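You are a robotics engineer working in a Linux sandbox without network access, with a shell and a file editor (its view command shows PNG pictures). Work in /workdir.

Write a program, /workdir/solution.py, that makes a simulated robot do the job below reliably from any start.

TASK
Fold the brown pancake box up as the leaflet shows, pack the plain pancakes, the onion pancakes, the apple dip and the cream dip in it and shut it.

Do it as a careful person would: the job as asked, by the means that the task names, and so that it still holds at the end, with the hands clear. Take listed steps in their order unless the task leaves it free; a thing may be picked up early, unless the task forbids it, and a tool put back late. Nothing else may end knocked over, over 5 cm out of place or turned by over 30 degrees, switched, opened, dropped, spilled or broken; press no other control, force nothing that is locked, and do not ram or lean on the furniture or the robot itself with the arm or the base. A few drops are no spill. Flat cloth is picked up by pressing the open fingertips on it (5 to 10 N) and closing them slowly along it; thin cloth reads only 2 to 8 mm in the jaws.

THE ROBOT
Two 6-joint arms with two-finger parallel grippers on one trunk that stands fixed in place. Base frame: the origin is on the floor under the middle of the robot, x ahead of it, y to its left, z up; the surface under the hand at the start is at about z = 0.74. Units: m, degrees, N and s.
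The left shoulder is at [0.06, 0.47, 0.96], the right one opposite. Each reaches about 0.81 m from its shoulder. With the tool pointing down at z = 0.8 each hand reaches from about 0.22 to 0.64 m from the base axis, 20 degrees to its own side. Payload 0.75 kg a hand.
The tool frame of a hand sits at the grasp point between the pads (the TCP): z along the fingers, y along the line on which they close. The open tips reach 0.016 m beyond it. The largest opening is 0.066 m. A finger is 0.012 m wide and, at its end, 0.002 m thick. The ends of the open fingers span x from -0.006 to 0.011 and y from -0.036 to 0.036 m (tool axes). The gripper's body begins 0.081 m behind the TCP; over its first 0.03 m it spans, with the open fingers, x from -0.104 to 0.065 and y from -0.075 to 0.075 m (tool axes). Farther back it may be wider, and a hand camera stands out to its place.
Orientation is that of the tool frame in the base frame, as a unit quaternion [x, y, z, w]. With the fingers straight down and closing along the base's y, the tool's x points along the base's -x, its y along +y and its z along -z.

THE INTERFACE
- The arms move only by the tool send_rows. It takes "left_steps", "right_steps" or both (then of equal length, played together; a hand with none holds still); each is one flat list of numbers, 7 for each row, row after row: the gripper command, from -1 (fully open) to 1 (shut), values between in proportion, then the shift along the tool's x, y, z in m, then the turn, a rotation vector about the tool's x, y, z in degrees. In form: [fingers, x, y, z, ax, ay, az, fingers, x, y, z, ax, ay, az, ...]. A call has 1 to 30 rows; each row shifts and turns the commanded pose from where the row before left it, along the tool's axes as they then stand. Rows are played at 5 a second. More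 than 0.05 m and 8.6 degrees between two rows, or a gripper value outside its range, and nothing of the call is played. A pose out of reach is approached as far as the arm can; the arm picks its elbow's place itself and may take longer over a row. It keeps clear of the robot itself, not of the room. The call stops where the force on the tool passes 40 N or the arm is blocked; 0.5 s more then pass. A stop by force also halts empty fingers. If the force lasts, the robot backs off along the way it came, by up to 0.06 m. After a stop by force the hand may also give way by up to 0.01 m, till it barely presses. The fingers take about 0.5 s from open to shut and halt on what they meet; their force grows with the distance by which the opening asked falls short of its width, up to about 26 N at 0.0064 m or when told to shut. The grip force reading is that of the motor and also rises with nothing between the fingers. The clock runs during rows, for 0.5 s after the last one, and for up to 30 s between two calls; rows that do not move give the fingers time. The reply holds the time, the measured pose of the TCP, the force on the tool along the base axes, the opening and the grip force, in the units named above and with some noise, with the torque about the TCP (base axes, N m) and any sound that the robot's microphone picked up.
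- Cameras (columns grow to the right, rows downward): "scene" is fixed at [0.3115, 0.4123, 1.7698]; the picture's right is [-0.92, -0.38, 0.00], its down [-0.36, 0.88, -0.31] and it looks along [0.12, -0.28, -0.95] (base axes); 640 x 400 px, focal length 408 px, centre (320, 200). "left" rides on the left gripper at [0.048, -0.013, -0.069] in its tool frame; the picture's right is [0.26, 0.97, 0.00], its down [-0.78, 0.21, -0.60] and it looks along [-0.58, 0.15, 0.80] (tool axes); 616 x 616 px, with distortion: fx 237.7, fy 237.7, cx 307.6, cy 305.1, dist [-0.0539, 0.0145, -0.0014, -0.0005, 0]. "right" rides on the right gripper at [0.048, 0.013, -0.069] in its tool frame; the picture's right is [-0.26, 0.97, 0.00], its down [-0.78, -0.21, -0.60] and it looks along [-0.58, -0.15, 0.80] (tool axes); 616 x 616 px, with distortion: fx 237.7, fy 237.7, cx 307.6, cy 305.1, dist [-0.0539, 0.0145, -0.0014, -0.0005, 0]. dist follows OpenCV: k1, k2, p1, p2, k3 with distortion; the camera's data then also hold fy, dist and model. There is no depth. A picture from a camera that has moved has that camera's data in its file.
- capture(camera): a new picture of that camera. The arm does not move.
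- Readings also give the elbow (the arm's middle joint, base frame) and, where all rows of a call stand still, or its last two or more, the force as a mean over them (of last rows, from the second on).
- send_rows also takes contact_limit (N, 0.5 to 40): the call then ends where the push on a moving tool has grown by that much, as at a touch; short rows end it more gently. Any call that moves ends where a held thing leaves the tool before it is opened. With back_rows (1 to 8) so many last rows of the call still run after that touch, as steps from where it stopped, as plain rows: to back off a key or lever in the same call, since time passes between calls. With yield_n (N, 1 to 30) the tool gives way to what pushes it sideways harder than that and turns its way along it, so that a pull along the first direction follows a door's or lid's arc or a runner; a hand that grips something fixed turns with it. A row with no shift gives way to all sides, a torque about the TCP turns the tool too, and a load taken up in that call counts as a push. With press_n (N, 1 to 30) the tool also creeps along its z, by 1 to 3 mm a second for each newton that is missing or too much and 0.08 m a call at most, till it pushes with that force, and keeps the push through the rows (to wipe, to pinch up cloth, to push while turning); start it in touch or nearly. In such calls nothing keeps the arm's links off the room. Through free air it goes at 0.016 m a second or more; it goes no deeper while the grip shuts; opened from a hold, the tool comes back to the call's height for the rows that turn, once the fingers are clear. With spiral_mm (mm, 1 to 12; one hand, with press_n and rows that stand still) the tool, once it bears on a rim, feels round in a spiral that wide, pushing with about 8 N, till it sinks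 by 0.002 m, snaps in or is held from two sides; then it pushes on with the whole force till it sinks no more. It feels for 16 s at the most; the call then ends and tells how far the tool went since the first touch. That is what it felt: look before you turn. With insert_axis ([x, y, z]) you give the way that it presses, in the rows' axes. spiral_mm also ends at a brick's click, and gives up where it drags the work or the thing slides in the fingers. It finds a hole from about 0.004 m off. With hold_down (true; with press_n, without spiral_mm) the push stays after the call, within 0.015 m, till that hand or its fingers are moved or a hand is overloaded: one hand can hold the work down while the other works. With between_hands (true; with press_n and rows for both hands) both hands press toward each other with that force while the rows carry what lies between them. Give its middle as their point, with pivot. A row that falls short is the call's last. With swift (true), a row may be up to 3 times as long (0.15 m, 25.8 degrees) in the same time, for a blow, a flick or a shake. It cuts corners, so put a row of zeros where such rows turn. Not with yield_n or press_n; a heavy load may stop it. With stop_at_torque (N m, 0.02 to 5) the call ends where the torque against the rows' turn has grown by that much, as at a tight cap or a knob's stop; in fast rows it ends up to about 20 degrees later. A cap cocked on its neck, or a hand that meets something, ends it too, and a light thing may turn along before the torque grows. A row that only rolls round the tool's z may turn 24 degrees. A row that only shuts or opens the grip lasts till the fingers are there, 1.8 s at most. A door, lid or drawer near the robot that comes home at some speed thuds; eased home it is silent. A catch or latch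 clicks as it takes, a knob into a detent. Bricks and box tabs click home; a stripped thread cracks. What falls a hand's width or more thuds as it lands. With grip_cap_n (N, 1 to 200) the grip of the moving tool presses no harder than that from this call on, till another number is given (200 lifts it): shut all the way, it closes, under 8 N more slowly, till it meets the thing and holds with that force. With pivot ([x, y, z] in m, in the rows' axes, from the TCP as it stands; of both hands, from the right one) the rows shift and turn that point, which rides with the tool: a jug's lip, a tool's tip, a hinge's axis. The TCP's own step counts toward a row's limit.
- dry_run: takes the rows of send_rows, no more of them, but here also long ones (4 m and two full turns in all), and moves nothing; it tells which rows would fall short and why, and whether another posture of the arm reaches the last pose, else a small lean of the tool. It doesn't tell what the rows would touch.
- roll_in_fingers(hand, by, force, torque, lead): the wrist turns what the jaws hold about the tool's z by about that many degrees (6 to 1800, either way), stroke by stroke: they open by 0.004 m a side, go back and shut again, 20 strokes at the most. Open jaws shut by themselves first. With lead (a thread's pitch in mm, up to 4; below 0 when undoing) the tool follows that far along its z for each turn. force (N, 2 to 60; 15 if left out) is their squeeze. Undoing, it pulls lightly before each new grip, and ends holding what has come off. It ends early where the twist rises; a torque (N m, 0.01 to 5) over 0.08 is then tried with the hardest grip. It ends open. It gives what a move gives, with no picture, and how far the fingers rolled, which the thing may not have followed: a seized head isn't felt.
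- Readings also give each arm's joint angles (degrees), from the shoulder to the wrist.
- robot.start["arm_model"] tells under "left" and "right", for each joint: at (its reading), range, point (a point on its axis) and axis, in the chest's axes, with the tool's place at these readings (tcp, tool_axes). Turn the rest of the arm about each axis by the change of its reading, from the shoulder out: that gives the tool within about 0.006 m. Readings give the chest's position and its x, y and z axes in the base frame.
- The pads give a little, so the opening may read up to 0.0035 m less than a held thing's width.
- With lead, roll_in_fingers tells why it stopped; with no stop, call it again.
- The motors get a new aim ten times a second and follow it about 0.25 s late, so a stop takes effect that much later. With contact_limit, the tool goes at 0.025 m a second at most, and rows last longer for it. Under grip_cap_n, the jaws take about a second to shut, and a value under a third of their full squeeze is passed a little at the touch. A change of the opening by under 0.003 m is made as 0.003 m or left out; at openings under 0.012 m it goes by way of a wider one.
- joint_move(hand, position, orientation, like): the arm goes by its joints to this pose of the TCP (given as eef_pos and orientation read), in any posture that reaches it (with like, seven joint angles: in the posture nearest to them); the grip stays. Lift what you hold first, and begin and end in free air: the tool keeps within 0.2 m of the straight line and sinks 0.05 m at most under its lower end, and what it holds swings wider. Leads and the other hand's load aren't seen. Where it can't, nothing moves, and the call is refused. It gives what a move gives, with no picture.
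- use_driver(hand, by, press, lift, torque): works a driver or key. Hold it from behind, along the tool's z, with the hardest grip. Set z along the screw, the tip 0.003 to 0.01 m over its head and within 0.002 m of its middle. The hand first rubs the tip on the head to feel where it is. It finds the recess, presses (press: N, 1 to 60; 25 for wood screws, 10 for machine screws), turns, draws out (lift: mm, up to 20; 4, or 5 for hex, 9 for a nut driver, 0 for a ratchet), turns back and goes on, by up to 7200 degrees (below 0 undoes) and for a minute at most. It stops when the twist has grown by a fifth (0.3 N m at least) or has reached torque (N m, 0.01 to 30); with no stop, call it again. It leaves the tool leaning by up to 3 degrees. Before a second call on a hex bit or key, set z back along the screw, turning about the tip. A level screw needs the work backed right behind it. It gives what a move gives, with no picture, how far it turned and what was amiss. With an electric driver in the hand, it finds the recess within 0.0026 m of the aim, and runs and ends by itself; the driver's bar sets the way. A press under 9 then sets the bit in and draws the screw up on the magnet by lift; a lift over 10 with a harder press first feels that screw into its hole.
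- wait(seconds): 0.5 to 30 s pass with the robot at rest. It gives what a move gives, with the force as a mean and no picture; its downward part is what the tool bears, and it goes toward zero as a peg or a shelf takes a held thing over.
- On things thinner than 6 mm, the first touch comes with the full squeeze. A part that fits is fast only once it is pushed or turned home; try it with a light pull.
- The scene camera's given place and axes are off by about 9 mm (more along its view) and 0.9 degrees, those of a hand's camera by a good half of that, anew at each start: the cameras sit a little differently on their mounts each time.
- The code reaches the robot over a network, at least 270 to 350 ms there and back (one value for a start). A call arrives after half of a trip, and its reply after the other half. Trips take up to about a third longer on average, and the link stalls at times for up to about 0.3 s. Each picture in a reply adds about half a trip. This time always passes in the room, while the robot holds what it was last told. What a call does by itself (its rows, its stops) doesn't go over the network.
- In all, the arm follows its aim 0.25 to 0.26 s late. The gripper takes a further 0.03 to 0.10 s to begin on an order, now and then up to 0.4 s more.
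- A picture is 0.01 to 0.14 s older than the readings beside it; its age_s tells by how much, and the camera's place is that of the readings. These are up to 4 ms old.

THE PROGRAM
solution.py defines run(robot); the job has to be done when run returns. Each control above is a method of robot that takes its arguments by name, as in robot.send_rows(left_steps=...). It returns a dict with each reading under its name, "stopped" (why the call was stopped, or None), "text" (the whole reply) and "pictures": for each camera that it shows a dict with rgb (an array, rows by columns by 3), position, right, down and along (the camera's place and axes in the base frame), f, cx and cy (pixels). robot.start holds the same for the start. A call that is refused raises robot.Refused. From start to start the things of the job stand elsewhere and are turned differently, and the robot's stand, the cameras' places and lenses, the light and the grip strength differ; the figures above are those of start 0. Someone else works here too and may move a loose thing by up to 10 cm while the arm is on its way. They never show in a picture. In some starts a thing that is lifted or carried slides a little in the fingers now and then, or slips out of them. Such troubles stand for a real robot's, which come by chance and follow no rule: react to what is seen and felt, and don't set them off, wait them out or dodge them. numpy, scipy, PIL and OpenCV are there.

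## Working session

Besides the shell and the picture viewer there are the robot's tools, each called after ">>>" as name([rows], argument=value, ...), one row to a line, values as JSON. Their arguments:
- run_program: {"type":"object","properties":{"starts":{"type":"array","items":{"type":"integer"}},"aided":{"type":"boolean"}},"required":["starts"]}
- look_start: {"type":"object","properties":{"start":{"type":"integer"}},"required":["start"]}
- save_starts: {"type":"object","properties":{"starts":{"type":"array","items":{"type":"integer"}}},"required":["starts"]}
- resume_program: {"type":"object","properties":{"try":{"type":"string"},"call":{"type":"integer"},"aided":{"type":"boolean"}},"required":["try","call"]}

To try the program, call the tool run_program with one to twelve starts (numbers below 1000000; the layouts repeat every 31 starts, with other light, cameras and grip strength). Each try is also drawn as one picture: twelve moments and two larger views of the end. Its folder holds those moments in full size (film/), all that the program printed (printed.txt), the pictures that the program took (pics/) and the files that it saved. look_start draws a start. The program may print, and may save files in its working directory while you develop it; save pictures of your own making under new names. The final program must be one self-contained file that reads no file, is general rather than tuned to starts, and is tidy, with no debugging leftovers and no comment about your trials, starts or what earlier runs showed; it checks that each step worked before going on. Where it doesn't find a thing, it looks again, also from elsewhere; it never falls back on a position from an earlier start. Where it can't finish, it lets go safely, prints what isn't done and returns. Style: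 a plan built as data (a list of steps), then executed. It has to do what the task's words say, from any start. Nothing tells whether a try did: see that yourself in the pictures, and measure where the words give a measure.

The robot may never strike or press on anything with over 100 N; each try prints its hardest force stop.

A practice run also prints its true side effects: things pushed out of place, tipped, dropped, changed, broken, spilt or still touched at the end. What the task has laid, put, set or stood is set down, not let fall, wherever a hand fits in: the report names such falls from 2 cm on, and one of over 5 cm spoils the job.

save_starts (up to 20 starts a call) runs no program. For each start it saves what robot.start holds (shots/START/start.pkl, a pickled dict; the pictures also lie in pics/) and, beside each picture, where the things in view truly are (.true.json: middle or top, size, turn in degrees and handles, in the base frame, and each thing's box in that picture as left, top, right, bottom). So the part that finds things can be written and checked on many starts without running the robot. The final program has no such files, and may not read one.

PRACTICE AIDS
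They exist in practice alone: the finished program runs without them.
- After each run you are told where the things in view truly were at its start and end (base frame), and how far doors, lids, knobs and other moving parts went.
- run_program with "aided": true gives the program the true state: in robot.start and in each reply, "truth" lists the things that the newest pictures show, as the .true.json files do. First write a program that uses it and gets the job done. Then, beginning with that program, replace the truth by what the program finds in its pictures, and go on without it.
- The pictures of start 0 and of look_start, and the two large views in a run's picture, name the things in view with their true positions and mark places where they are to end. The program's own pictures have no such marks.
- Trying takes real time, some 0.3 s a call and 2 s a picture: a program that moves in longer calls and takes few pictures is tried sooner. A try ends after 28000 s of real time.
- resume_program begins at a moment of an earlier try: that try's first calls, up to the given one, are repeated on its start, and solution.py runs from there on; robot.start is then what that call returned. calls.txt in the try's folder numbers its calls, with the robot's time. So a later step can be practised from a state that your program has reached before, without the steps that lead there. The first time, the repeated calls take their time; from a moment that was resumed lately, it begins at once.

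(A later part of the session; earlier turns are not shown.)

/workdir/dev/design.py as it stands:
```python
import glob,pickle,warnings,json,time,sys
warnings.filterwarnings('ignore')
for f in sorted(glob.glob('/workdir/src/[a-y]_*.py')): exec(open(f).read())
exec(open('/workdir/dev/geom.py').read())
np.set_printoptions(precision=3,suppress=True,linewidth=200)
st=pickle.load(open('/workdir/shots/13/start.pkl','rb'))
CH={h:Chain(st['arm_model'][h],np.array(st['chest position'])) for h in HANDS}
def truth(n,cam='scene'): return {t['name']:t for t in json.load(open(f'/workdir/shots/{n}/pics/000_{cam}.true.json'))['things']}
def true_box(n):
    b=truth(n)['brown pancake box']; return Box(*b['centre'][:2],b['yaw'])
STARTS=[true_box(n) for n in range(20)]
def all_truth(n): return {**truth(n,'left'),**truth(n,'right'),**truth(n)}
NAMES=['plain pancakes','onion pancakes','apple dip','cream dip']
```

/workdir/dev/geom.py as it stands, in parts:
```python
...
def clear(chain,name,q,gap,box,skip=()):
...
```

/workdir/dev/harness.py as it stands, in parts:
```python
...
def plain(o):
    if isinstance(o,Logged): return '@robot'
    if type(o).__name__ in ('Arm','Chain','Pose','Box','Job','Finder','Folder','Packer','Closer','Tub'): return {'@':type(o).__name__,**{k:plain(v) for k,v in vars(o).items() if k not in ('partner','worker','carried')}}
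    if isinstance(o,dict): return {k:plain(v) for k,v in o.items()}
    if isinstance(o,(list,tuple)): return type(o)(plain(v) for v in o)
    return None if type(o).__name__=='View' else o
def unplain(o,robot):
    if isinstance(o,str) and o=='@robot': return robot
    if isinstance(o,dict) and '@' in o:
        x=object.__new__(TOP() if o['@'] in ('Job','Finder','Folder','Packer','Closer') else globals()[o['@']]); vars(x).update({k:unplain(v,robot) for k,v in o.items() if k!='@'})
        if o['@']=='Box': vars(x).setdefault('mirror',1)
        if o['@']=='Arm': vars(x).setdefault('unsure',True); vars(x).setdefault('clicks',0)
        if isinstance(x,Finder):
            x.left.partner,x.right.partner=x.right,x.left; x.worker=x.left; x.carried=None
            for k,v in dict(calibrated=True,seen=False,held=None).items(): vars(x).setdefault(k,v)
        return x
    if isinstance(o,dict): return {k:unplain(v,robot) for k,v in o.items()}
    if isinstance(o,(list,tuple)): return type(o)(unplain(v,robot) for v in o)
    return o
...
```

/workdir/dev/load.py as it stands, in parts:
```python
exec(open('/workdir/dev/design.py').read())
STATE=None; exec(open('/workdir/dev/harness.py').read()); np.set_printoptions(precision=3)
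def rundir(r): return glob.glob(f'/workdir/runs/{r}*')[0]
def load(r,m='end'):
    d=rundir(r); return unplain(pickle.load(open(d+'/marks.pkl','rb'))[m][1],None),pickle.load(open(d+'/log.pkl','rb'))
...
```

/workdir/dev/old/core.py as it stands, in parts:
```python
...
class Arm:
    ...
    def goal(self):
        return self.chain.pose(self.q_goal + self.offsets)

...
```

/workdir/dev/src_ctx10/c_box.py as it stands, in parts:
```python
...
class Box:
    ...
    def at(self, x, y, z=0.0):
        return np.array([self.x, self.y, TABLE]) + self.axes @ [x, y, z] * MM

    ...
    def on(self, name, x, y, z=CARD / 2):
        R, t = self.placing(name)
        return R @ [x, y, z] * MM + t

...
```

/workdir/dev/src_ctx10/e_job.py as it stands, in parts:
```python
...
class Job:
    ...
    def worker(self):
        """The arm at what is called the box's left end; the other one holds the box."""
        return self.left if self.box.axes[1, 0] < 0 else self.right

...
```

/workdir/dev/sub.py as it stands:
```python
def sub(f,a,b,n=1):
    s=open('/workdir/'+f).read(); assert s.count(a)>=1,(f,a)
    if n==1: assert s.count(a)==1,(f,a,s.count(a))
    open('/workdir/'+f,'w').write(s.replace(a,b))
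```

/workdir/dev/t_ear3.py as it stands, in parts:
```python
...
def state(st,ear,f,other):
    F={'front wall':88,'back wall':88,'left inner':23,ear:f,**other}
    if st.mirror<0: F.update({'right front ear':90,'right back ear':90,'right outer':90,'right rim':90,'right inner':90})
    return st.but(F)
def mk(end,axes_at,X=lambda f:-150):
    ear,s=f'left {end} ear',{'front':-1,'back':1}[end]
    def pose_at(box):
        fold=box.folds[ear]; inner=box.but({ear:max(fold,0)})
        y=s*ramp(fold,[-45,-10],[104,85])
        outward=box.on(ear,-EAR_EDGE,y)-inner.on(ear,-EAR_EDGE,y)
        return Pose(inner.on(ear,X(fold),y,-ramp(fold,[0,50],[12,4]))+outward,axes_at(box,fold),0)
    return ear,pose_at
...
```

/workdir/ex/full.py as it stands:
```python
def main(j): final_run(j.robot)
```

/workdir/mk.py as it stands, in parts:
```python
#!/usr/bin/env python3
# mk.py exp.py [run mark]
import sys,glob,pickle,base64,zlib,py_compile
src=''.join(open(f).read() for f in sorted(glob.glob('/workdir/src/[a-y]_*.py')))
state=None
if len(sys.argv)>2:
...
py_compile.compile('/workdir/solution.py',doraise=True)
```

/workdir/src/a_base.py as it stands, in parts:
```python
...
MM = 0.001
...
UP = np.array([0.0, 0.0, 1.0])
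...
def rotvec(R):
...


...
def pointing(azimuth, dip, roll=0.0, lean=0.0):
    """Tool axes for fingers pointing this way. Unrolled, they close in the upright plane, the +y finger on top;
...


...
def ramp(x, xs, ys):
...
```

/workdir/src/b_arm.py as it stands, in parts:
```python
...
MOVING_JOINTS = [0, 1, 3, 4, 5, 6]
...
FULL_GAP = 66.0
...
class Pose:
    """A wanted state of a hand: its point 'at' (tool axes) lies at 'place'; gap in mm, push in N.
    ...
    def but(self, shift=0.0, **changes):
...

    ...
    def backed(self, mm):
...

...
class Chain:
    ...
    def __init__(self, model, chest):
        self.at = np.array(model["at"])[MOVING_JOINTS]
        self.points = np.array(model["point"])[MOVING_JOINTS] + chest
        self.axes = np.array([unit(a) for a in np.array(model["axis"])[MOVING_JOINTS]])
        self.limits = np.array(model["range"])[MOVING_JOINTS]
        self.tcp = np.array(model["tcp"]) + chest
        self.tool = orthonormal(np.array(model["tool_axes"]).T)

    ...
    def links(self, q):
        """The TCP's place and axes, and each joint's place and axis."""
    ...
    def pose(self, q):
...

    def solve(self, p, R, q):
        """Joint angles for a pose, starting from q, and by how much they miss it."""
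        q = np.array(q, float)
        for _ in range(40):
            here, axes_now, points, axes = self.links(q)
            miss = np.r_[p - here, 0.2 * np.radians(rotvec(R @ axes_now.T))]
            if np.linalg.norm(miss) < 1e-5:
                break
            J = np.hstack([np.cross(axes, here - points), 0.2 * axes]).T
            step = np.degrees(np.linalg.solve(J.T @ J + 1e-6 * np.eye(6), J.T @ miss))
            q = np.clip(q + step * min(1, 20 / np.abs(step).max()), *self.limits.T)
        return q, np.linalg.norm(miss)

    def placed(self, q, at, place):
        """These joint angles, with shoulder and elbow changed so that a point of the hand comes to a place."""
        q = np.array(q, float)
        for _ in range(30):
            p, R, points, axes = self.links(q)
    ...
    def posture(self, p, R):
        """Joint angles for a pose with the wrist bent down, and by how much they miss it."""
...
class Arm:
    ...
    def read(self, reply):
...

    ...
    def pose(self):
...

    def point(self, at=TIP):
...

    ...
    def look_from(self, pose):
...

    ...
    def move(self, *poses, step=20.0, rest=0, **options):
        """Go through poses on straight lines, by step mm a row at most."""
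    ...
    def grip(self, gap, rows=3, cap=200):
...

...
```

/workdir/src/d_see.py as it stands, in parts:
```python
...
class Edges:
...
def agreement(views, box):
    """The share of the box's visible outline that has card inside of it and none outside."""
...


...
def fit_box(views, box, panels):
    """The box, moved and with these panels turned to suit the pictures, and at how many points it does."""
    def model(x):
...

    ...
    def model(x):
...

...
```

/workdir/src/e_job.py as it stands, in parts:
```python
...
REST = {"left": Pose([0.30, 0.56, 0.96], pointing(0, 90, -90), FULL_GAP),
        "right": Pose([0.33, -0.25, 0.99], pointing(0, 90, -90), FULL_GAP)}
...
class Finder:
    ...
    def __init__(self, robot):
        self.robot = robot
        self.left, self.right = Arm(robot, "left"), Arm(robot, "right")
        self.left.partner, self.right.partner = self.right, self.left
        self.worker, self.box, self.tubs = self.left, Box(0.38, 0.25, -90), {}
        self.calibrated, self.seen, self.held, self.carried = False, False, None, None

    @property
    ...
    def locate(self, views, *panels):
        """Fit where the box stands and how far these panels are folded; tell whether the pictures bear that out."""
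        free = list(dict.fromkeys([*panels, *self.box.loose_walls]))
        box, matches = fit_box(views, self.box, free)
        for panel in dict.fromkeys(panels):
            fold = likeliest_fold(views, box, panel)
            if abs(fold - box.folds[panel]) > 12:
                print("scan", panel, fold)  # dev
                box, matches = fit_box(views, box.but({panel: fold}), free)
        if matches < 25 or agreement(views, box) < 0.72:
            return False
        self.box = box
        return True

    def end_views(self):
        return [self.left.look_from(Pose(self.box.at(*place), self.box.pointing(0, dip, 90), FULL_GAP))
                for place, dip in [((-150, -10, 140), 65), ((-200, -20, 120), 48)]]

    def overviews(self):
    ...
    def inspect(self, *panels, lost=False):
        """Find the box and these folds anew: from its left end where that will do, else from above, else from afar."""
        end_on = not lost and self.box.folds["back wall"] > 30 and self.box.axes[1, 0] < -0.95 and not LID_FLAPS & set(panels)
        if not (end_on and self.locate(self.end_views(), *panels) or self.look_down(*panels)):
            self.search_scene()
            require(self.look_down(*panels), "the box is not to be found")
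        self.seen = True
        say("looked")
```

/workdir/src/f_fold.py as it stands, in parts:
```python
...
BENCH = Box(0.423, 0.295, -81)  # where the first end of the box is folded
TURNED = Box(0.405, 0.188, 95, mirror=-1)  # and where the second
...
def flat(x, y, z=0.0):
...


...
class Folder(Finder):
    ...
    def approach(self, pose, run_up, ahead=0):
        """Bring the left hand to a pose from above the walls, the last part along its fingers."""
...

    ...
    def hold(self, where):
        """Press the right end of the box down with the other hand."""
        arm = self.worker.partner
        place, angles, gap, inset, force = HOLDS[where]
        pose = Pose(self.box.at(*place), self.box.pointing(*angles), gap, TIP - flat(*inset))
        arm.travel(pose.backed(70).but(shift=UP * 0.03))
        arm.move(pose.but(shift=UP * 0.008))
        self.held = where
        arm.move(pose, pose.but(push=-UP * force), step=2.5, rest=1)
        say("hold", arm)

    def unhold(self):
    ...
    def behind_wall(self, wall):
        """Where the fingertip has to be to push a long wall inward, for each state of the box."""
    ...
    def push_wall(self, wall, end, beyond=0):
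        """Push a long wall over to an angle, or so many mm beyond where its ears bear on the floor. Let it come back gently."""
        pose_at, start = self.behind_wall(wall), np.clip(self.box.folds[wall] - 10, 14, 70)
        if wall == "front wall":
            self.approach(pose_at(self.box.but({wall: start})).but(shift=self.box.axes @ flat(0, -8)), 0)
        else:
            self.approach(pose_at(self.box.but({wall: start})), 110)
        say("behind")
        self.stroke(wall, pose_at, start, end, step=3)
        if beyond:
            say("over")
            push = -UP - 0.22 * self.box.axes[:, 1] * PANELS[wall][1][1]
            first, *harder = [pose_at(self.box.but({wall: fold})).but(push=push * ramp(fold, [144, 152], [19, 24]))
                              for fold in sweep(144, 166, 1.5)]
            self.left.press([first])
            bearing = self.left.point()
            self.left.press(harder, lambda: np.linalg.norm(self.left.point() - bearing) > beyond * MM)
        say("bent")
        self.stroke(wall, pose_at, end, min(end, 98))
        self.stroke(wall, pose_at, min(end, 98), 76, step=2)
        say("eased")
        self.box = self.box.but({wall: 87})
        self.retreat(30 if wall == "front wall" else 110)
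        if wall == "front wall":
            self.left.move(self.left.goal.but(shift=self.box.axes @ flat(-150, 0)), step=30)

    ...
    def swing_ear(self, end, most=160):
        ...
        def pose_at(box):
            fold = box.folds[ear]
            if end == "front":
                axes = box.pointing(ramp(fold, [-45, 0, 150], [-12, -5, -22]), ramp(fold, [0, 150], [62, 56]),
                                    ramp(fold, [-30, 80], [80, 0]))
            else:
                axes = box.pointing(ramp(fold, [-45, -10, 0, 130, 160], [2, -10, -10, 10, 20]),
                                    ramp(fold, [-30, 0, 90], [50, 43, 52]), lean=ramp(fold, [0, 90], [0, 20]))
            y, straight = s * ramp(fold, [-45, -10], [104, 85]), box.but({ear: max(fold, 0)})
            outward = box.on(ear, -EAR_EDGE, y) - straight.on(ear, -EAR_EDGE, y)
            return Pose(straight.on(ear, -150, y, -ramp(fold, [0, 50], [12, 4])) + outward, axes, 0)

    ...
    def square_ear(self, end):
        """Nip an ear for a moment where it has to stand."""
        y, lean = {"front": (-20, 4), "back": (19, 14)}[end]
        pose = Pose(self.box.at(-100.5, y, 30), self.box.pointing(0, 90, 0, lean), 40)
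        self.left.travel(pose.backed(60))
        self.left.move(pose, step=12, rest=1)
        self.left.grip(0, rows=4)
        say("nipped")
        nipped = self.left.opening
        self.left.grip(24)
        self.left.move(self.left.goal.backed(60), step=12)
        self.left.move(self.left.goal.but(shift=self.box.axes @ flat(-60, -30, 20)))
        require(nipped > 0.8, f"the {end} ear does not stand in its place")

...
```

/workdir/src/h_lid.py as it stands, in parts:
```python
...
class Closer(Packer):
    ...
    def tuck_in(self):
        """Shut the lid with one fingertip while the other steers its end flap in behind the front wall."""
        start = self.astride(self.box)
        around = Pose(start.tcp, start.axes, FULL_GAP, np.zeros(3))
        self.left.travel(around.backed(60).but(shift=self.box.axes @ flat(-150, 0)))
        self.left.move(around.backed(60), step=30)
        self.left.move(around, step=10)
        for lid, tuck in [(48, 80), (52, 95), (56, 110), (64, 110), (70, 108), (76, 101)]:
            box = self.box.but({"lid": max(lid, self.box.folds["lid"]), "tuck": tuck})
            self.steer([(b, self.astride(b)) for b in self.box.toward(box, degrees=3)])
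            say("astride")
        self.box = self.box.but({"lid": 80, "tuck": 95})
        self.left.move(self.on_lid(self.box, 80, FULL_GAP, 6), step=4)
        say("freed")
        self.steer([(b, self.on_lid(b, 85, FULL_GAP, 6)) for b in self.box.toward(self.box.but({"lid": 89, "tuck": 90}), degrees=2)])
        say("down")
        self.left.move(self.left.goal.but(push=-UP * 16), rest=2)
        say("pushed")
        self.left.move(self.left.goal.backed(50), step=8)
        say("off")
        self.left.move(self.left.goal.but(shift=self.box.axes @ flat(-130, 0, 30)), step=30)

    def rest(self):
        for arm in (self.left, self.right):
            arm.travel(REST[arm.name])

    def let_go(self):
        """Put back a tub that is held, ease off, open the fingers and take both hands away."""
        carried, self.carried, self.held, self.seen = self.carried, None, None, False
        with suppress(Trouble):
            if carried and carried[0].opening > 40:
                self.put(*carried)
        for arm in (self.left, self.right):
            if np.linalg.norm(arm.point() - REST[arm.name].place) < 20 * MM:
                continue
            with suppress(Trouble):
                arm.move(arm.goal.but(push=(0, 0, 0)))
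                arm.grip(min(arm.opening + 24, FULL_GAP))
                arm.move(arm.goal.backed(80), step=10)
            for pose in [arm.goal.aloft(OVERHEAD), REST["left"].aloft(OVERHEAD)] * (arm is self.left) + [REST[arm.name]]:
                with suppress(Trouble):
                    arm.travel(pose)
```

```bash
cd /workdir; cat > dev/t_ear4.py <<'EOF'
exec(open('/workdir/dev/t_ear3.py').read().split("if __name__")[0])
import itertools
def sc(ear,pose_at,f,other):
    w=(99,'')
    for st in (BENCH,TURNED):
        box=state(st,ear,f,other); p=pose_at(box); q,m=CH['left'].posture(p.tcp,p.axes)
        if m>.002: return (-9,'miss')
        c=clear(CH['left'],'left',q,0,box); L=CH['left'].limits
        c['lim']=(min((q-L[:,0]).min(),(L[:,1]-q).min(),abs(q[4])-10),''); c.pop(ear)
        k=min(c,key=lambda k:c[k][0]); w=min(w,(c[k][0],k))
    return w
end=sys.argv[1]; other={'left %s ear'%('back' if end=='front' else 'front'):90}
for f in (85,100,115,130,145,160):
    R=[]
    for az,dip,third in (itertools.product((-22,-14,-6,2,10),(56,62,68),(0,30)) if end=='front' else itertools.product((-10,-3,4,12,20),(52,60,66),(0,10,20))):
        ax=(lambda box,fold: box.pointing(az,dip,third)) if end=='front' else (lambda box,fold: box.pointing(az,dip,lean=third))
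        s=sc(*mk(end,ax,lambda f:-146),f,other); R.append((round(s[0],1),az,dip,third,s[1]))
    print(f,sorted(R)[::-1][:6],flush=True)
EOF
(python3 dev/t_ear4.py front > /tmp/f.txt &  python3 dev/t_ear4.py back > /tmp/b.txt; wait); cat /tmp/f.txt /tmp/b.txt; nproc
```

```text
85 [(np.float64(15.5), 10, 68, 0, 'left outer'), (np.float64(15.5), 2, 68, 0, 'left outer'), (np.float64(15.5), -6, 68, 0, 'left outer'), (np.float64(15.5), -14, 68, 0, 'left outer'), (np.float64(15.4), 10, 62, 0, 'left outer'), (np.float64(15.4), 2, 62, 0, 'left outer')]
100 [(np.float64(15.3), 10, 56, 0, 'floor'), (np.float64(15.0), 10, 62, 0, 'left back ear'), (np.float64(14.7), 2, 68, 30, 'floor'), (np.float64(14.6), 2, 56, 0, 'left back ear'), (np.float64(14.4), 10, 68, 0, 'left back ear'), (np.float64(14.4), 2, 68, 0, 'left back ear')]
115 [(np.float64(15.2), 10, 56, 0, 'floor'), (np.float64(15.2), 2, 56, 0, 'floor'), (np.float64(15.1), 2, 68, 0, 'left back ear'), (np.float64(15.1), 2, 62, 0, 'left back ear'), (np.float64(15.0), 10, 62, 0, 'front wall'), (np.float64(14.9), 10, 68, 0, 'front wall')]
130 [(np.float64(15.1), -6, 62, 0, 'floor'), (np.float64(15.0), -6, 56, 0, 'floor'), (np.float64(14.8), -6, 68, 0, 'left back ear'), (np.float64(13.2), -22, 68, 30, 'left back ear'), (np.float64(12.1), 2, 68, 0, 'front wall'), (np.float64(11.6), -14, 68, 30, 'front wall')]
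145 [(np.float64(11.4), -14, 56, 0, 'front wall'), (np.float64(10.4), -14, 62, 0, 'front wall'), (np.float64(10.1), -22, 68, 0, 'front wall'), (np.float64(9.4), -22, 62, 0, 'left back ear'), (np.float64(9.4), -22, 56, 30, 'front wall'), (np.float64(9.2), -14, 68, 0, 'front wall')]
160 [(np.float64(3.8), -22, 56, 0, 'front wall'), (np.float64(2.8), -22, 62, 0, 'front wall'), (np.float64(2.0), -14, 56, 0, 'front wall'), (np.float64(1.4), -14, 62, 0, 'front wall'), (np.float64(1.1), -22, 68, 0, 'front wall'), (np.float64(0.6), -22, 56, 30, 'front wall')]
85 [(np.float64(14.7), 20, 52, 0, 'left front ear'), (np.float64(12.5), -3, 52, 20, 'left inner'), (np.float64(12.3), 12, 52, 0, 'left wing'), (np.float64(11.7), -10, 60, 20, 'left wing'), (np.float64(11.2), 12, 52, 10, 'left front ear'), (np.float64(10.5), -10, 52, 20, 'left inner')]
100 [(np.float64(8.9), 20, 52, 0, 'left front ear'), (np.float64(5.1), 12, 52, 0, 'left wing'), (np.float64(4.9), 12, 52, 10, 'left front ear'), (np.float64(4.9), -10, 52, 20, 'left front ear'), (np.float64(4.6), 12, 60, 10, 'left front ear'), (np.float64(3.6), 4, 52, 10, 'left wing')]
115 [(np.float64(3.7), -10, 52, 20, 'left front ear'), (np.float64(3.0), -3, 52, 0, 'left wing'), (np.float64(2.8), -10, 60, 20, 'left front ear'), (np.float64(2.6), 12, 66, 10, 'left wing'), (np.float64(2.3), 12, 52, 0, 'left wing'), (np.float64(2.2), -3, 60, 0, 'left wing')]
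130 [(np.float64(3.8), -3, 66, 20, 'left front ear'), (np.float64(2.0), 4, 66, 0, 'left wing'), (np.float64(2.0), 4, 60, 0, 'left wing'), (np.float64(2.0), 4, 52, 0, 'left wing'), (np.float64(1.9), 12, 52, 10, 'left wing'), (np.float64(0.9), -3, 60, 20, 'left front ear')]
145 [(np.float64(1.8), 4, 52, 20, 'left front ear'), (np.float64(1.7), -3, 52, 0, 'left wing'), (np.float64(1.5), -3, 66, 0, 'left wing'), (np.float64(1.5), -3, 60, 0, 'left wing'), (np.float64(0.4), 12, 52, 0, 'left wing'), (np.float64(0.3), 4, 52, 10, 'left wing')]
160 [(np.float64(3.6), 20, 60, 20, 'left wing'), (np.float64(0.9), 20, 52, 20, 'left front ear'), (np.float64(0.2), 4, 60, 20, 'left wing'), (np.float64(0.2), 4, 52, 20, 'left wing'), (np.float64(0.0), 20, 66, 10, 'left wing'), (np.float64(0.0), 20, 66, 0, 'lid')]
2
```

```bash
cd /workdir; cat > /tmp/e1.py <<'EOF'
exec(open('/workdir/dev/sub.py').read())
sub('src/b_arm.py','''        """Joint angles for a pose, starting from q, and by how much they miss it."""
        q = np.array(q, float)
        for _ in range(40):
            here, axes_now, points, axes = self.links(q)
            miss = np.r_[p - here, 0.2 * np.radians(rotvec(R @ axes_now.T))]
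            if np.linalg.norm(miss) < 1e-5:
                break
            J = np.hstack([np.cross(axes, here - points), 0.2 * axes]).T
            step = np.degrees(np.linalg.solve(J.T @ J + 1e-6 * np.eye(6), J.T @ miss))
            q = np.clip(q + step * min(1, 20 / np.abs(step).max()), *self.limits.T)
        return q, np.linalg.norm(miss)
''','''        """Joint angles for a pose, starting from q, and by how much they miss it.
        Once a joint is at its limit, the hand's turn gives way before its place does."""
        q, free = np.array(q, float), np.ones(6, bool)
        for _ in range(40):
            here, axes_now, points, axes = self.links(q)
            lever = 0.2 if free.all() else 0.015
            miss = np.r_[p - here, lever * np.radians(rotvec(R @ axes_now.T))]
            J = np.hstack([np.cross(axes, here - points), lever * axes]).T * free
            step = np.degrees(np.linalg.solve(J.T @ J + 1e-6 * np.eye(6), J.T @ miss))
            if np.abs(step).max() < 0.002:
                break
            wanted = q + step * min(1, 20 / np.abs(step).max())
            q = np.clip(wanted, *self.limits.T)
            free &= q == wanted
        return q, np.linalg.norm(miss)
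''')
sub('src/b_arm.py','''self.limits = np.array(model["range"])[MOVING_JOINTS]''','''self.limits = np.array(model["range"])[MOVING_JOINTS] + [1.5, -1.5]''')
sub('src/f_fold.py','''ramp(fold, [-45, 0, 150], [-12, -5, -22]), ramp(fold, [0, 150], [62, 56]),
                                    ramp(fold, [-30, 80], [80, 0]))''','''ramp(fold, [-45, 0, 110, 130, 160], [-12, -5, 0, -7, -22]),
                                    ramp(fold, [0, 150], [62, 56]), ramp(fold, [-30, 80], [80, 0]))''')
sub('src/f_fold.py','''straight.on(ear, -150, y,''','''straight.on(ear, -149, y,''')
sub('src/f_fold.py','''self.box.pointing(0, 90, 0, lean), 40)''','''self.box.pointing(0, 90, 0, lean), 56)''')
sub('src/f_fold.py','''self.approach(pose_at(self.box.but({wall: start})), 110)''','''self.approach(pose_at(self.box.but({wall: start})), 90)''')
EOF
python3 /tmp/e1.py; cat dev/design.py; cat > /tmp/t.py <<'EOF'
exec(open('/workdir/dev/load.py').read())
job,log=load('062',"12'"); print(vars(job.box)['x'],job.box.y,job.box.yaw, job.left.chain.limits)
for ru in (110,90,60,30,0):
    p=job.behind_wall('back wall')(job.box.but({'back wall':70})).backed(ru); q,m=job.left.chain.posture(p.tcp,p.axes); pp,R=job.left.chain.pose(q); print(ru,q.round(1),m,(pp-p.tcp)*1e3,rotvec(R@p.axes.T))
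EOF
python3 /tmp/t.py
```

```text
import glob,pickle,warnings,json,time,sys
warnings.filterwarnings('ignore')
for f in sorted(glob.glob('/workdir/src/[a-y]_*.py')): exec(open(f).read())
exec(open('/workdir/dev/geom.py').read())
np.set_printoptions(precision=3,suppress=True,linewidth=200)
st=pickle.load(open('/workdir/shots/13/start.pkl','rb'))
CH={h:Chain(st['arm_model'][h],np.array(st['chest position'])) for h in HANDS}
def truth(n,cam='scene'): return {t['name']:t for t in json.load(open(f'/workdir/shots/{n}/pics/000_{cam}.true.json'))['things']}
def true_box(n):
    b=truth(n)['brown pancake box']; return Box(*b['centre'][:2],b['yaw'])
STARTS=[true_box(n) for n in range(20)]
def all_truth(n): return {**truth(n,'left'),**truth(n,'right'),**truth(n)}
NAMES=['plain pancakes','onion pancakes','apple dip','cream dip']
0.4395854395318201 0.29026372548413176 -87.48682018026767 [[-175.  175.]
 [-104.   70.]
 [   2.  178.]
 [-175.  175.]
 [-105.  126.]
 [-175.  175.]]
110 [-24.7  70.   19.9  55.3 120.7 161.3] 7.921159447249557e-05 [-0.006 -0.003  0.   ] [ 0.062 -0.135  0.262]
90 [-23.2  64.2  33.2  52.4 115.9 154.9] 5.2990153492483384e-09 [ 0.  0. -0.] [-0.  0. -0.]
60 [-20.9  59.6  44.8  50.9 110.2 149.9] 2.334177103742097e-09 [ 0.  0. -0.] [-0.  0. -0.]
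30 [-18.5  56.9  52.8  50.6 105.4 146.6] 1.4804971354620157e-09 [0. 0. 0.] [-0.  0. -0.]
0 [-16.   55.1  58.9  51.  101.  144.2] 1.1042577843778117e-09 [0. 0. 0.] [ 0.  0. -0.]
```

```bash
cd /workdir; cat > /tmp/e1.py <<'EOF'
exec(open('/workdir/dev/sub.py').read())
sub('src/e_job.py','''                box, matches = fit_box(views, box.but({panel: fold}), free)
''','''                box, matches = max((box, matches), fit_box(views, box.but({panel: fold}), free),
                                   key=lambda fit: agreement(views, fit[0]))
''')
sub('src/e_job.py','''    def end_views(self):
        return [self.left.look_from(Pose(self.box.at(*place), self.box.pointing(0, dip, 90), FULL_GAP))
                for place, dip in [((-150, -10, 140), 65), ((-200, -20, 120), 48)]]
''','''    def end_views(self, with_lid):
        first = ((-215, -10, 240), 38) if with_lid else ((-150, -10, 140), 65)
        return [self.left.look_from(Pose(self.box.at(*place), self.box.pointing(0, dip, 90), FULL_GAP))
                for place, dip in [first, ((-200, -20, 120), 48)]]
''')
sub('src/e_job.py','''self.locate(self.end_views(), *panels)''','''self.locate(self.end_views("lid" in panels), *panels)''')
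sub('src/e_job.py','''        self.calibrated, self.seen, self.held, self.carried = False, False, None, None
''','''        self.calibrated = self.seen = False
        self.holder = self.held = self.carried = None
''')
sub('src/f_fold.py','''        arm.move(pose.but(shift=UP * 0.008))
        self.held = where
''','''        self.holder, self.held = arm, where
        arm.move(pose.but(shift=UP * 0.008))
''')
sub('src/f_fold.py','''        arm = self.worker.partner
        pose = arm.goal.but(push=(0, 0, 0))
        arm.move(pose, pose.but(shift=UP * 0.02), step=7)
        arm.move(pose.backed(70).but(shift=UP * 0.03))
        self.held = None
''','''        arm, pose = self.holder, self.holder.goal.but(push=(0, 0, 0))
        self.holder = self.held = None
        arm.move(pose, pose.but(shift=UP * 0.02), step=7)
        arm.move(pose.backed(70).but(shift=UP * 0.03))
''')
sub('src/h_lid.py','''        carried, self.carried, self.held, self.seen = self.carried, None, None, False
''','''        carried, self.carried, self.seen = self.carried, None, False
''')
sub('src/h_lid.py','''        for arm in (self.left, self.right):
            if np.linalg.norm(arm.point() - REST[arm.name].place) < 20 * MM:
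                continue
            with suppress(Trouble):
                arm.move(arm.goal.but(push=(0, 0, 0)))
                arm.grip(min(arm.opening + 24, FULL_GAP))
                arm.move(arm.goal.backed(80), step=10)
''','''        for arm in sorted((self.left, self.right), key=lambda arm: arm is self.holder):
            if np.linalg.norm(arm.point() - REST[arm.name].place) < 20 * MM:
                continue
            with suppress(Trouble):
                if arm is self.holder:
                    self.unhold()
                else:
                    arm.move(arm.goal.but(push=(0, 0, 0)))
                    arm.grip(min(arm.opening + 24, FULL_GAP))
                    arm.move(arm.goal.backed(80), step=10)
''')
sub('src/h_lid.py','''        self.left.move(self.left.goal.but(shift=self.box.axes @ flat(-130, 0, 30)), step=30)
''','''        self.left.move(self.left.goal.but(shift=self.box.axes @ flat(-130, 0, 30)), step=30)
        self.unhold()
''')
sub('dev/harness.py',"""('partner','worker','carried')""","""('partner','worker','carried','holder')""")
sub('dev/harness.py',"""held=None).items(): vars(x).setdefault(k,v)
""","""held=None).items(): vars(x).setdefault(k,v)
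            x.holder=x.right if x.held else None
""")
EOF
python3 /tmp/e1.py; cat dev/stubs.py ex/part.py; time (T=1 LIM=10 python3 dev/mock.py ex/part.py 11 | grep -E '^  !|MOCK|TROUB|Error')
```

```text
Finder.locate=lambda *a,**k: True
def search(v,box,*a): return box,1
def _found(s): s.calibrated=True
PLAN[0].action=_found
Arm.look=lambda s: None
_req=require
def require(c,why):
    if not c and not re.search('slipped|missed|stands at|click',why): raise Trouble(why)
def find_tubs(v,near,half):
    if half==200:
        T=all_truth(NOW); return {k:np.array([*T[k]['centre'][:2],0.744]) for k in NAMES if k in T}
    if half==100: return {k:J.box.at(*PLACES[k],CARD) for k in NAMES}
    return {k:near for k in NAMES}
def main(j):
    import os
    for i in range(int(os.environ.get('N',len(PLAN)))):
        mark(f'{i}',PLAN[i].what)
        if os.environ.get('RETRY') and i>0: j.let_go(); j.inspect(*PLAN[i].shows)
        perform(j,PLAN[i])
  ! 2 r raise_back_wall:114/hold:131  LIMIT 8 [ 50.  61.  56.  35.  36. 122.]
  ! 15 l perform:77/press_side:302 left inner:6(tip@12/13)
  ! 16 r perform:71/unhold:137  LIMIT 8 [ 50.  61.  56.  35.  36. 122.]
  ! 25 l perform:77/press_side:302 left inner:2(tip@7/13) tuck:9(rail@12/13)
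  ! 28 r fetch:79/put:58  LIMIT 7 [69. 62. 41. -0. 63. -0.]
  ! 28 r fetch:79/put:61  LIMIT 4 [69. 64. 41. -0. 61. -0.]
  ! 28 r fetch:79/put:63  LIMIT 4 [69. 64. 41. -0. 61. -0.]
  ! 28 r fetch:79/put:65  LIMIT 6 [69. 62. 43. -0. 61. -0.]
  ! 29 r fetch:79/put:61  LIMIT 7 [69. 61. 48. -0. 54. -0.]
  ! 29 r fetch:79/put:63  LIMIT 7 [69. 61. 48. -0. 54. -0.]
  ! 30 r fetch:79/put:58  LIMIT 7 [69. 62. 41. -0. 63. -0.]
  ! 30 r fetch:79/put:61  LIMIT 4 [69. 64. 41. -0. 61. -0.]
  ! 30 r fetch:79/put:63  LIMIT 4 [69. 64. 41. -0. 61. -0.]
  ! 30 r fetch:79/put:65  LIMIT 6 [69. 62. 43. -0. 61. -0.]
real	2m51.201s
user	2m45.814s
sys	0m4.872s
```

```bash
cd /workdir; cat > fin.py <<'EOF'
#!/usr/bin/env python3
# fin.py : the final program, without the development lines
import glob,re,py_compile,sys
src=''.join(open(f).read() for f in sorted(glob.glob('/workdir/src/[a-y]_*.py')))
out=[l for l in src.split('\n') if not l.endswith('# dev') and not re.match(r'\s*say\(',l)]
path=sys.argv[1] if len(sys.argv)>1 else '/workdir/solution.py'
open(path,'w').write('\n'.join(out)); py_compile.compile(path,doraise=True); print(len(out),'lines')
EOF
chmod +x fin.py; ./fin.py /tmp/final.py; python3 -m pyflakes /tmp/final.py 2>&1 | head; cat > /tmp/t.py <<'EOF'
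exec(open('/workdir/dev/design.py').read())
for n,b in enumerate(STARTS):
    T=all_truth(n); print(n,round(b.x,3),round(b.y,3),round(b.yaw),[tuple(np.round(T[k]['centre'][:2],2).tolist()) for k in NAMES if k in T])
EOF
python3 /tmp/t.py; ./mk.py ex/full.py
```

```text
1513 lines
python3.13: No module named pyflakes
0 0.316 0.241 -58 [(0.3, -0.2), (0.38, -0.1), (0.28, -0.12), (0.4, -0.18)]
1 0.343 0.303 -124 [(0.32, -0.07), (0.44, -0.12), (0.39, -0.04), (0.36, -0.16)]
2 0.328 0.255 -89 [(0.41, -0.05), (0.45, -0.17), (0.49, -0.08), (0.38, -0.14)]
3 0.397 0.256 -79 [(0.49, -0.01), (0.43, -0.12), (0.52, -0.09), (0.4, -0.05)]
4 0.337 0.255 -106 [(0.46, -0.22), (0.36, -0.14), (0.38, -0.23), (0.44, -0.12)]
5 0.386 0.268 -78 [(0.54, -0.06), (0.45, -0.15), (0.54, -0.15), (0.45, -0.06)]
6 0.304 0.177 -73 [(0.46, -0.2), (0.39, -0.31), (0.48, -0.28), (0.36, -0.23)]
7 0.345 0.21 -85 [(0.45, -0.1), (0.48, -0.23), (0.52, -0.14), (0.41, -0.19)]
8 0.349 0.262 -79 [(0.43, -0.11), (0.55, -0.06), (0.46, -0.03), (0.53, -0.14)]
9 0.449 0.344 -56 [(0.49, 0.0), (0.56, -0.1), (0.57, -0.0), (0.48, -0.09)]
10 0.309 0.284 -107 [(0.47, -0.02), (0.43, -0.14), (0.51, -0.09), (0.38, -0.07)]
11 0.35 0.166 -55 [(0.54, -0.16), (0.48, -0.27), (0.57, -0.24), (0.45, -0.19)]
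12 0.397 0.232 -76 [(0.53, -0.05), (0.6, -0.16), (0.62, -0.06), (0.52, -0.14)]
13 0.341 0.166 -86 [(0.48, -0.21), (0.58, -0.13), (0.48, -0.13), (0.57, -0.22)]
14 0.439 0.222 -56 [(0.36, -0.14), (0.47, -0.07), (0.37, -0.06), (0.46, -0.15)]
15 0.382 0.226 -58 [(0.5, -0.2), (0.45, -0.09), (0.42, -0.18), (0.52, -0.11)]
16 0.336 0.235 -92 [(0.51, -0.12), (0.39, -0.07), (0.43, -0.16), (0.46, -0.04)]
17 0.369 0.235 -69 [(0.46, -0.17), (0.57, -0.11), (0.48, -0.09), (0.56, -0.19)]
18 0.329 0.253 -112 [(0.39, -0.07), (0.3, -0.16), (0.4, -0.15), (0.29, -0.08)]
19 0.376 0.162 -65 [(0.46, -0.11), (0.4, -0.22), (0.49, -0.18), (0.37, -0.15)]
```

>>> run_program(starts=[18], aided=true)

```text
start 18: the program ran to its end; ended at 1306 s after 500 calls; force stops 0; side effects: none; picture: runs/063_start18/film.png
truly, at the start (base frame, m): brown pancake box middle [0.329, 0.253, 0.741], turned -112.0 degrees; plain pancakes middle [0.387, -0.068, 0.757], turned -81.0 degrees; brown pancake box inside top [0.333, 0.251, 0.743], turned -112.0 degrees; onion pancakes middle [0.305, -0.164, 0.757], turned -81.0 degrees; apple dip middle [0.4, -0.149, 0.757], turned -81.0 degrees; cream dip middle [0.292, -0.083, 0.757], turned -81.0 degrees; brown pancake box right outer wall middle [0.279, 0.127, 0.741], turned to 0.0 degrees (shut 90.0, open 0.0); brown pancake box right wall top middle [0.266, 0.095, 0.741], turned to 0.0 degrees (shut 90.0, open 0.0); brown pancake box right back ear middle [0.373, 0.094, 0.741], turned to 0.0 degrees (shut 90.0, open 0.0); small red tray middle [0.346, -0.116, 0.746], turned -81.0 degrees; brown pancake box right inner wall middle [0.254, 0.063, 0.741], turned to 0.0 degrees (shut 90.0, open 0.0); brown pancake box right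 front ear middle [0.188, 0.168, 0.741], turned to -0.0 degrees (shut 90.0, open 0.0); brown pancake box back wall middle [0.422, 0.216, 0.741], turned to -0.0 degrees (shut 90.0, open 0.0); brown pancake box front wall middle [0.236, 0.29, 0.741], turned to 0.0 degrees (shut 90.0, open 0.0); brown pancake box right lid wing middle [0.474, 0.071, 0.741], turned to 0.0 degrees (shut 90.0, open 0.0); brown pancake box lid middle [0.514, 0.179, 0.741], turned to 0.0 degrees (shut 90.0, open 0.0)
truly, at the end (base frame, m): brown pancake box middle [0.401, 0.191, 0.741], turned 96.0 degrees; plain pancakes middle [0.387, -0.068, 0.757], turned -81.0 degrees; brown pancake box inside top [0.397, 0.191, 0.743], turned 96.0 degrees; onion pancakes middle [0.305, -0.164, 0.757], turned -81.0 degrees; apple dip middle [0.4, -0.149, 0.757], turned -81.0 degrees; cream dip middle [0.292, -0.083, 0.757], turned -81.0 degrees; brown pancake box right lid wing middle [0.321, 0.299, 0.874], turned to 0.1 degrees (shut 90.0, open 0.0); small red tray middle [0.346, -0.116, 0.746], turned -81.0 degrees; brown pancake box right wall top middle [0.387, 0.334, 0.794], turned to 34.0 degrees (shut 90.0, open 0.0); brown pancake box right inner wall middle [0.39, 0.305, 0.809], turned to 73.0 degrees (shut 90.0, open 0.0); brown pancake box right outer wall middle [0.389, 0.314, 0.766], turned to 50.9 degrees (shut 90.0, open 0.0); brown pancake box left lid wing middle [0.345, 0.069, 0.874], turned to 1.0 degrees (shut 90.0, open 0.0); brown pancake box right back ear middle [0.353, 0.288, 0.772], turned to 87.3 degrees (shut 90.0, open 0.0); brown pancake box tuck flap middle [0.333, 0.184, 0.967], turned to -0.0 degrees (shut 90.0, open 0.0); brown pancake box lid middle [0.333, 0.184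, 0.872], turned to 0.1 degrees (shut 90.0, open 0.0); brown pancake box left wall top middle [0.412, 0.092, 0.804], turned to 94.1 degrees (shut 90.0, open 0.0)
truly, parts that move: brown pancake box right outer wall turns from 90 (shut) to 0 (open) degrees: 0 at the start, -2.9 to 90.5 on the way, 50.9 at the end; brown pancake box right wall top turns from 90 (shut) to 0 (open) degrees: 0 at the start, -0.4 to 60.4 on the way, 34 at the end; brown pancake box right back ear turns from 90 (shut) to 0 (open) degrees: 0 at the start, -44.1 to 155.5 on the way, 87.3 at the end; brown pancake box right inner wall turns from 90 (shut) to 0 (open) degrees: 0 at the start, 0 to 123.7 on the way, 73 at the end; brown pancake box right front ear turns from 90 (shut) to 0 (open) degrees: -0 at the start, -39 to 170.7 on the way, 95.1 at the end; brown pancake box back wall turns from 90 (shut) to 0 (open) degrees: -0 at the start, -0.3 to 153.1 on the way, 89.9 at the end; brown pancake box front wall turns from 90 (shut) to 0 (open) degrees: 0 at the start, 0 to 151.8 on the way, 89.7 at the end; brown pancake box right lid wing turns from 90 (shut) to 0 (open) degrees: 0 at the start, 0 to 0.1 on the way, 0.1 at the end
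ow=90 lwt=95 rbe=89 rfe=93 riw=99 row=87 rwt=44
#464 low l(-74,-20,20) e(2.9,-0.5,1.1) F(-7,9,3) op42.3 | d(-5,-4,0) bw~90 fw~89 lbe=90 lfe=90 liw=85 low=90 lwt=95 rbe=90 rfe=90 riw=108 row=88 rwt=47
#465 closed l(-90,-21,25) e(4.6,-1.5,-0.5) F(12,-12,-7) op20.6 | d(-5,-3,0) bw~90 fw~89 lbe=90 lfe=90 liw=85 low=90 lwt=94 rbe=90 rfe=90 riw=123 row=90 rwt=51
#466 squeezed l(-92,-21,27) e(3.1,-1.4,1.7) F(3,-4,-4) op14.8 | d(-5,-3,0) bw~90 fw~89 lbe=90 lfe=90 liw=85 low=90 lwt=94 rbe=90 rfe=90 riw=122 row=90 rwt=58
#468 STOP stopped in row 4 (left hand): the held thing left the tool; the commanded pose is now the measured one
#470 seated l(-100,-21,22) e(-0.2,-0.7,4.9) F(-4,7,20) op8.4 | d(-5,-4,0) bw~90 fw~90 lbe=90 lfe=90 liw=85 low=90 lwt=95 rbe=90 rfe=90 riw=120 row=90 rwt=60
#472 off l(-101,-30,113) e(-1.1,0.6,-2.2) F(0,1,-7) op40.3 | d(-5,-4,0) bw~90 fw~90 lbe=90 lfe=90 liw=85 low=90 lwt=95 rfe=89 riw=73 rwt=34
== 25''' press the right tabs home #472 t=1251 d(-5,-4,0) bw~90 fw~90 lbe=90 lfe=90 liw=85 low=90 lwt=95 rfe=89 riw=73 rwt=34
#477 press l(-98,-15,65) e(-0.0,-0.1,1.2) F(1,-2,28) op44.4 | d(-5,-4,0) bw~90 fw~90 lbe=90 lfe=90 liw=85 low=90 lwt=95 rbe=89 rfe=90 riw=84 row=50 rwt=36
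#478 press l(-98,-15,65) e(0.1,-0.2,1.3) F(-5,6,28) op44.4 | d(-5,-4,0) bw~90 fw~90 lbe=90 lfe=90 liw=85 low=90 lwt=95 rbe=90 rfe=92 riw=85 row=50 rwt=36
#479 press l(-98,-15,65) e(0.2,-0.2,1.2) F(-1,1,32) op44.4 | d(-5,-4,0) bw~90 fw~90 lbe=90 lfe=90 liw=85 low=90 lwt=95 rbe=92 rfe=93 riw=85 row=50 rwt=36
#480 press l(-98,-15,65) e(0.3,-0.3,1.2) F(-6,9,32) op44.4 | d(-5,-4,0) bw~90 fw~90 lbe=90 lfe=90 liw=85 low=90 lwt=95 rbe=94 rfe=95 riw=85 row=51 rwt=36
#481 press l(-97,-15,65) e(0.5,-0.3,1.1) F(-1,0,38) op44.4 | d(-5,-4,0) bw~90 fw~90 lbe=90 lfe=90 liw=85 low=90 lwt=95 rbe=96 rfe=97 riw=86 row=51 rwt=35
Could not press the right tabs home: the tabs did not click.
  fit [-2.3 -1.9 -0.1] [0.2 0.2 0.1] 324 agree 0.84 left outer 50+-0 lid 1+-0
#500 looked l(-382,68,221) e(0.2,0.0,0.5) F(-1,-2,6) op66.1 | d(-5,-4,0) bw~90 fw~90 rbe=87 rfe=95 riw=73 row=51 rwt=34
Stopped, since 4 tries to press the right tabs home have failed. Not done: press the right tabs home; turn the box back; pack the plain pancakes; pack the onion pancakes; pack the apple dip; pack the cream dip; bend the lid's end flap; bend the lid's left wing; bend the lid's right wing; lower the lid; shut the lid; take the hands away.
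== end  #500 t=1306 d(-5,-4,0) bw~90 fw~90 rbe=87 rfe=95 riw=73 row=51 rwt=34
```

```bash
cd /workdir; grep -nE "^==|Could|STOP|NOTE" runs/063_start18/printed.txt | cut -c1-190
```

```text
1:== 0 find the flat box #0 t=0 d(-10,-50,-22) 
7:== 1 lift the left back ear #34 t=89 d(-4,-5,-0) 
15:== 2 raise the back wall #49 t=126 d(-4,-4,0) lbe=17
28:== 3 lift the left inner wall #72 t=183 d(-4,-5,1) bw~54 fw~1 lbe=10
36:== 4 lift the front wall #85 t=219 d(-4,-5,1) bw~54 fw~1 lbe=10 liw=23
44:== 5 raise the front wall #98 t=259 d(-4,-6,-0) bw~54 fw~21 lbe=10 liw=23
50:== 6 crease the front wall #110 t=300 d(-4,-5,0) bw~54 fw~67 lbe=10 liw=23
63:== 7 crease the back wall #127 t=346 d(-4,-5,1) bw~54 fw~89 lbe=10 lfe=-18 liw=23 rfe=-18
84:== 8 swing in the left back ear #156 t=426 d(-5,-6,0) bw~90 fw~89 lfe=-18 liw=23 rbe=-22 rfe=-18
88:== 9 swing in the left front ear #163 t=456 d(-5,-6,0) bw~82 fw~89 lbe=86 lfe=-18 liw=23 rbe=-22 rfe=-18
94:== 10 square the left back ear #174 t=488 d(-5,-6,0) bw~82 fw~82 lfe=87 liw=23 rbe=-22 rfe=-18
96:== 11 square the left front ear #181 t=510 d(-5,-6,0) bw~81 fw~82 lbe=86 lfe=87 liw=23 rbe=-22 rfe=-18
98:== 12 stand the long walls upright for the left end #187 t=522 d(-5,-6,0) bw~81 fw~83 lbe=86 lfe=87 liw=23 rbe=-22 rfe=-18
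107:== 13 raise the left outer wall #205 t=566 d(-5,-7,0) bw~88 fw~89 lfe=87 liw=23 rbe=-22 rfe=-18
112:== 14 roll the left inner wall down #212 t=595 d(-4,-5,0) bw~88 fw~89 lbe=86 lfe=87 liw=33 low=51 lwt=42 rfe=-18
115:#217 STOP stopped in row 4 (left hand): the held thing left the tool; the commanded pose is now the measured one
118:#222 STOP stopped in row 4 (left hand): the held thing left the tool; the commanded pose is now the measured one
121:== 15 press the left tabs home #226 t=627 d(-4,-5,0) bw~87 fw~88 lbe=90 lfe=90 liw=101 low=90 lwt=78 rfe=-18
122:#230 NOTE heard: click, click
126:== 16 turn the box round #235 t=646 d(-4,-5,0) bw~88 fw~88 lfe=90 liw=90 low=90 lwt=89 rbe=-22 rfe=-18
134:== 17 lift the right inner wall #258 t=705 d(-4,-6,0) bw=88 fw=89 rbe=-22 rfe=-18
143:== 18 swing in the right back ear #274 t=750 d(-5,-7,0) bw~88 fw=89 lbe=90 lfe=90 liw=86 low=90 lwt=95 riw=23
147:== 19 swing in the right front ear #281 t=779 d(-5,-7,0) bw~89 fw=89 lbe=90 lfe=90 liw=86 low=90 lwt=95 riw=23
153:== 20 square the right back ear #292 t=812 d(-5,-6,0) bw=90 fw=89 lbe=90 lfe=90 liw=85 low=90 lwt=95 riw=23
155:== 21 square the right front ear #298 t=827 d(-5,-6,0) bw~89 fw=89 lbe=90 lfe=90 liw=85 low=90 lwt=95 rfe=95 riw=23
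157:== 22 stand the long walls upright for the right end #304 t=839 d(-5,-6,0) bw=90 fw=89 lbe=90 lfe=90 liw=85 low=90 lwt=95 rfe=90 riw=23
158:== 23 raise the right outer wall #304 t=839 d(-5,-6,0) bw=90 fw=89 lbe=90 lfe=90 liw=85 low=90 lwt=95 rfe=90 riw=23
163:== 24 roll the right inner wall down #311 t=864 d(-5,-6,0) bw~89 fw~89 lbe=90 lfe=90 liw=85 low=90 lwt=95 rfe=90 riw=37 row=57 rwt=25
168:#319 STOP stopped in row 4 (left hand): the held thing left the tool; the commanded pose is now the measured one
171:== 25 press the right tabs home #323 t=893 d(-5,-6,-1) bw~89 fw~89 lbe=90 lfe=90 liw=85 low=90 lwt=95 rfe=89 riw=70 rwt=33
177:Could not press the right tabs home: the tabs did not click.
180:== 22' stand the long walls upright for the right end #351 t=948 d(-5,-4,-0) bw~90 fw~89 rbe=87 rfe=95 riw=70 row=49 rwt=33
182:== 23' raise the right outer wall #354 t=959 d(-5,-4,-0) bw=90 fw=90 lbe=90 lfe=90 liw=85 low=90 lwt=95
187:== 24' roll the right inner wall down #361 t=984 d(-5,-4,-0) bw~89 fw~89 lbe=90 lfe=90 liw=85 low=90 lwt=95 rfe=95 riw=70 row=48 rwt=33
192:#369 STOP stopped in row 5 (left hand): the held thing left the tool; the commanded pose is now the measured one
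195:== 25' press the right tabs home #373 t=1013 d(-5,-3,-0) bw~90 fw~89 lbe=90 lfe=90 liw=85 low=90 lwt=95 rfe=89 riw=72 rwt=33
200:Could not press the right tabs home: the tabs did not click.
203:== 22'' stand the long walls upright for the right end #400 t=1066 d(-5,-4,0) bw~90 fw~89 rbe=87 rfe=95 riw=72 row=50 rwt=33
205:== 23'' raise the right outer wall #403 t=1076 d(-5,-4,0) bw=90 fw=90 lbe=90 lfe=90 liw=85 low=90 lwt=95 rfe=95
210:== 24'' roll the right inner wall down #410 t=1102 d(-5,-4,0) bw~90 fw~89 lbe=90 lfe=90 liw=86 low=90 lwt=94 rfe=95 riw=72 row=50 rwt=33
215:#418 STOP stopped in row 5 (left hand): the held thing left the tool; the commanded pose is now the measured one
218:== 25'' press the right tabs home #422 t=1131 d(-4,-4,1) bw~90 fw~89 lbe=90 lfe=90 liw=85 low=90 lwt=95 rfe=89 riw=73 rwt=34
224:Could not press the right tabs home: the tabs did not click.
227:== 22''' stand the long walls upright for the right end #450 t=1185 d(-5,-4,0) bw~90 fw~89 rbe=87 rfe=95 riw=73 row=50 rwt=34
229:== 23''' raise the right outer wall #453 t=1196 d(-5,-4,0) bw=90 fw=90 lbe=90 lfe=90 liw=85 low=90 lwt=95
234:== 24''' roll the right inner wall down #460 t=1222 d(-5,-4,0) bw~90 fw~89 lbe=90 lfe=90 liw=85 low=90 lwt=95 rfe=95 riw=73 row=50 rwt=34
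239:#468 STOP stopped in row 4 (left hand): the held thing left the tool; the commanded pose is now the measured one
242:== 25''' press the right tabs home #472 t=1251 d(-5,-4,0) bw~90 fw~90 lbe=90 lfe=90 liw=85 low=90 lwt=95 rfe=89 riw=73 rwt=34
248:Could not press the right tabs home: the tabs did not click.
252:== end  #500 t=1306 d(-5,-4,0) bw~90 fw~90 rbe=87 rfe=95 riw=73 row=51 rwt=34
```

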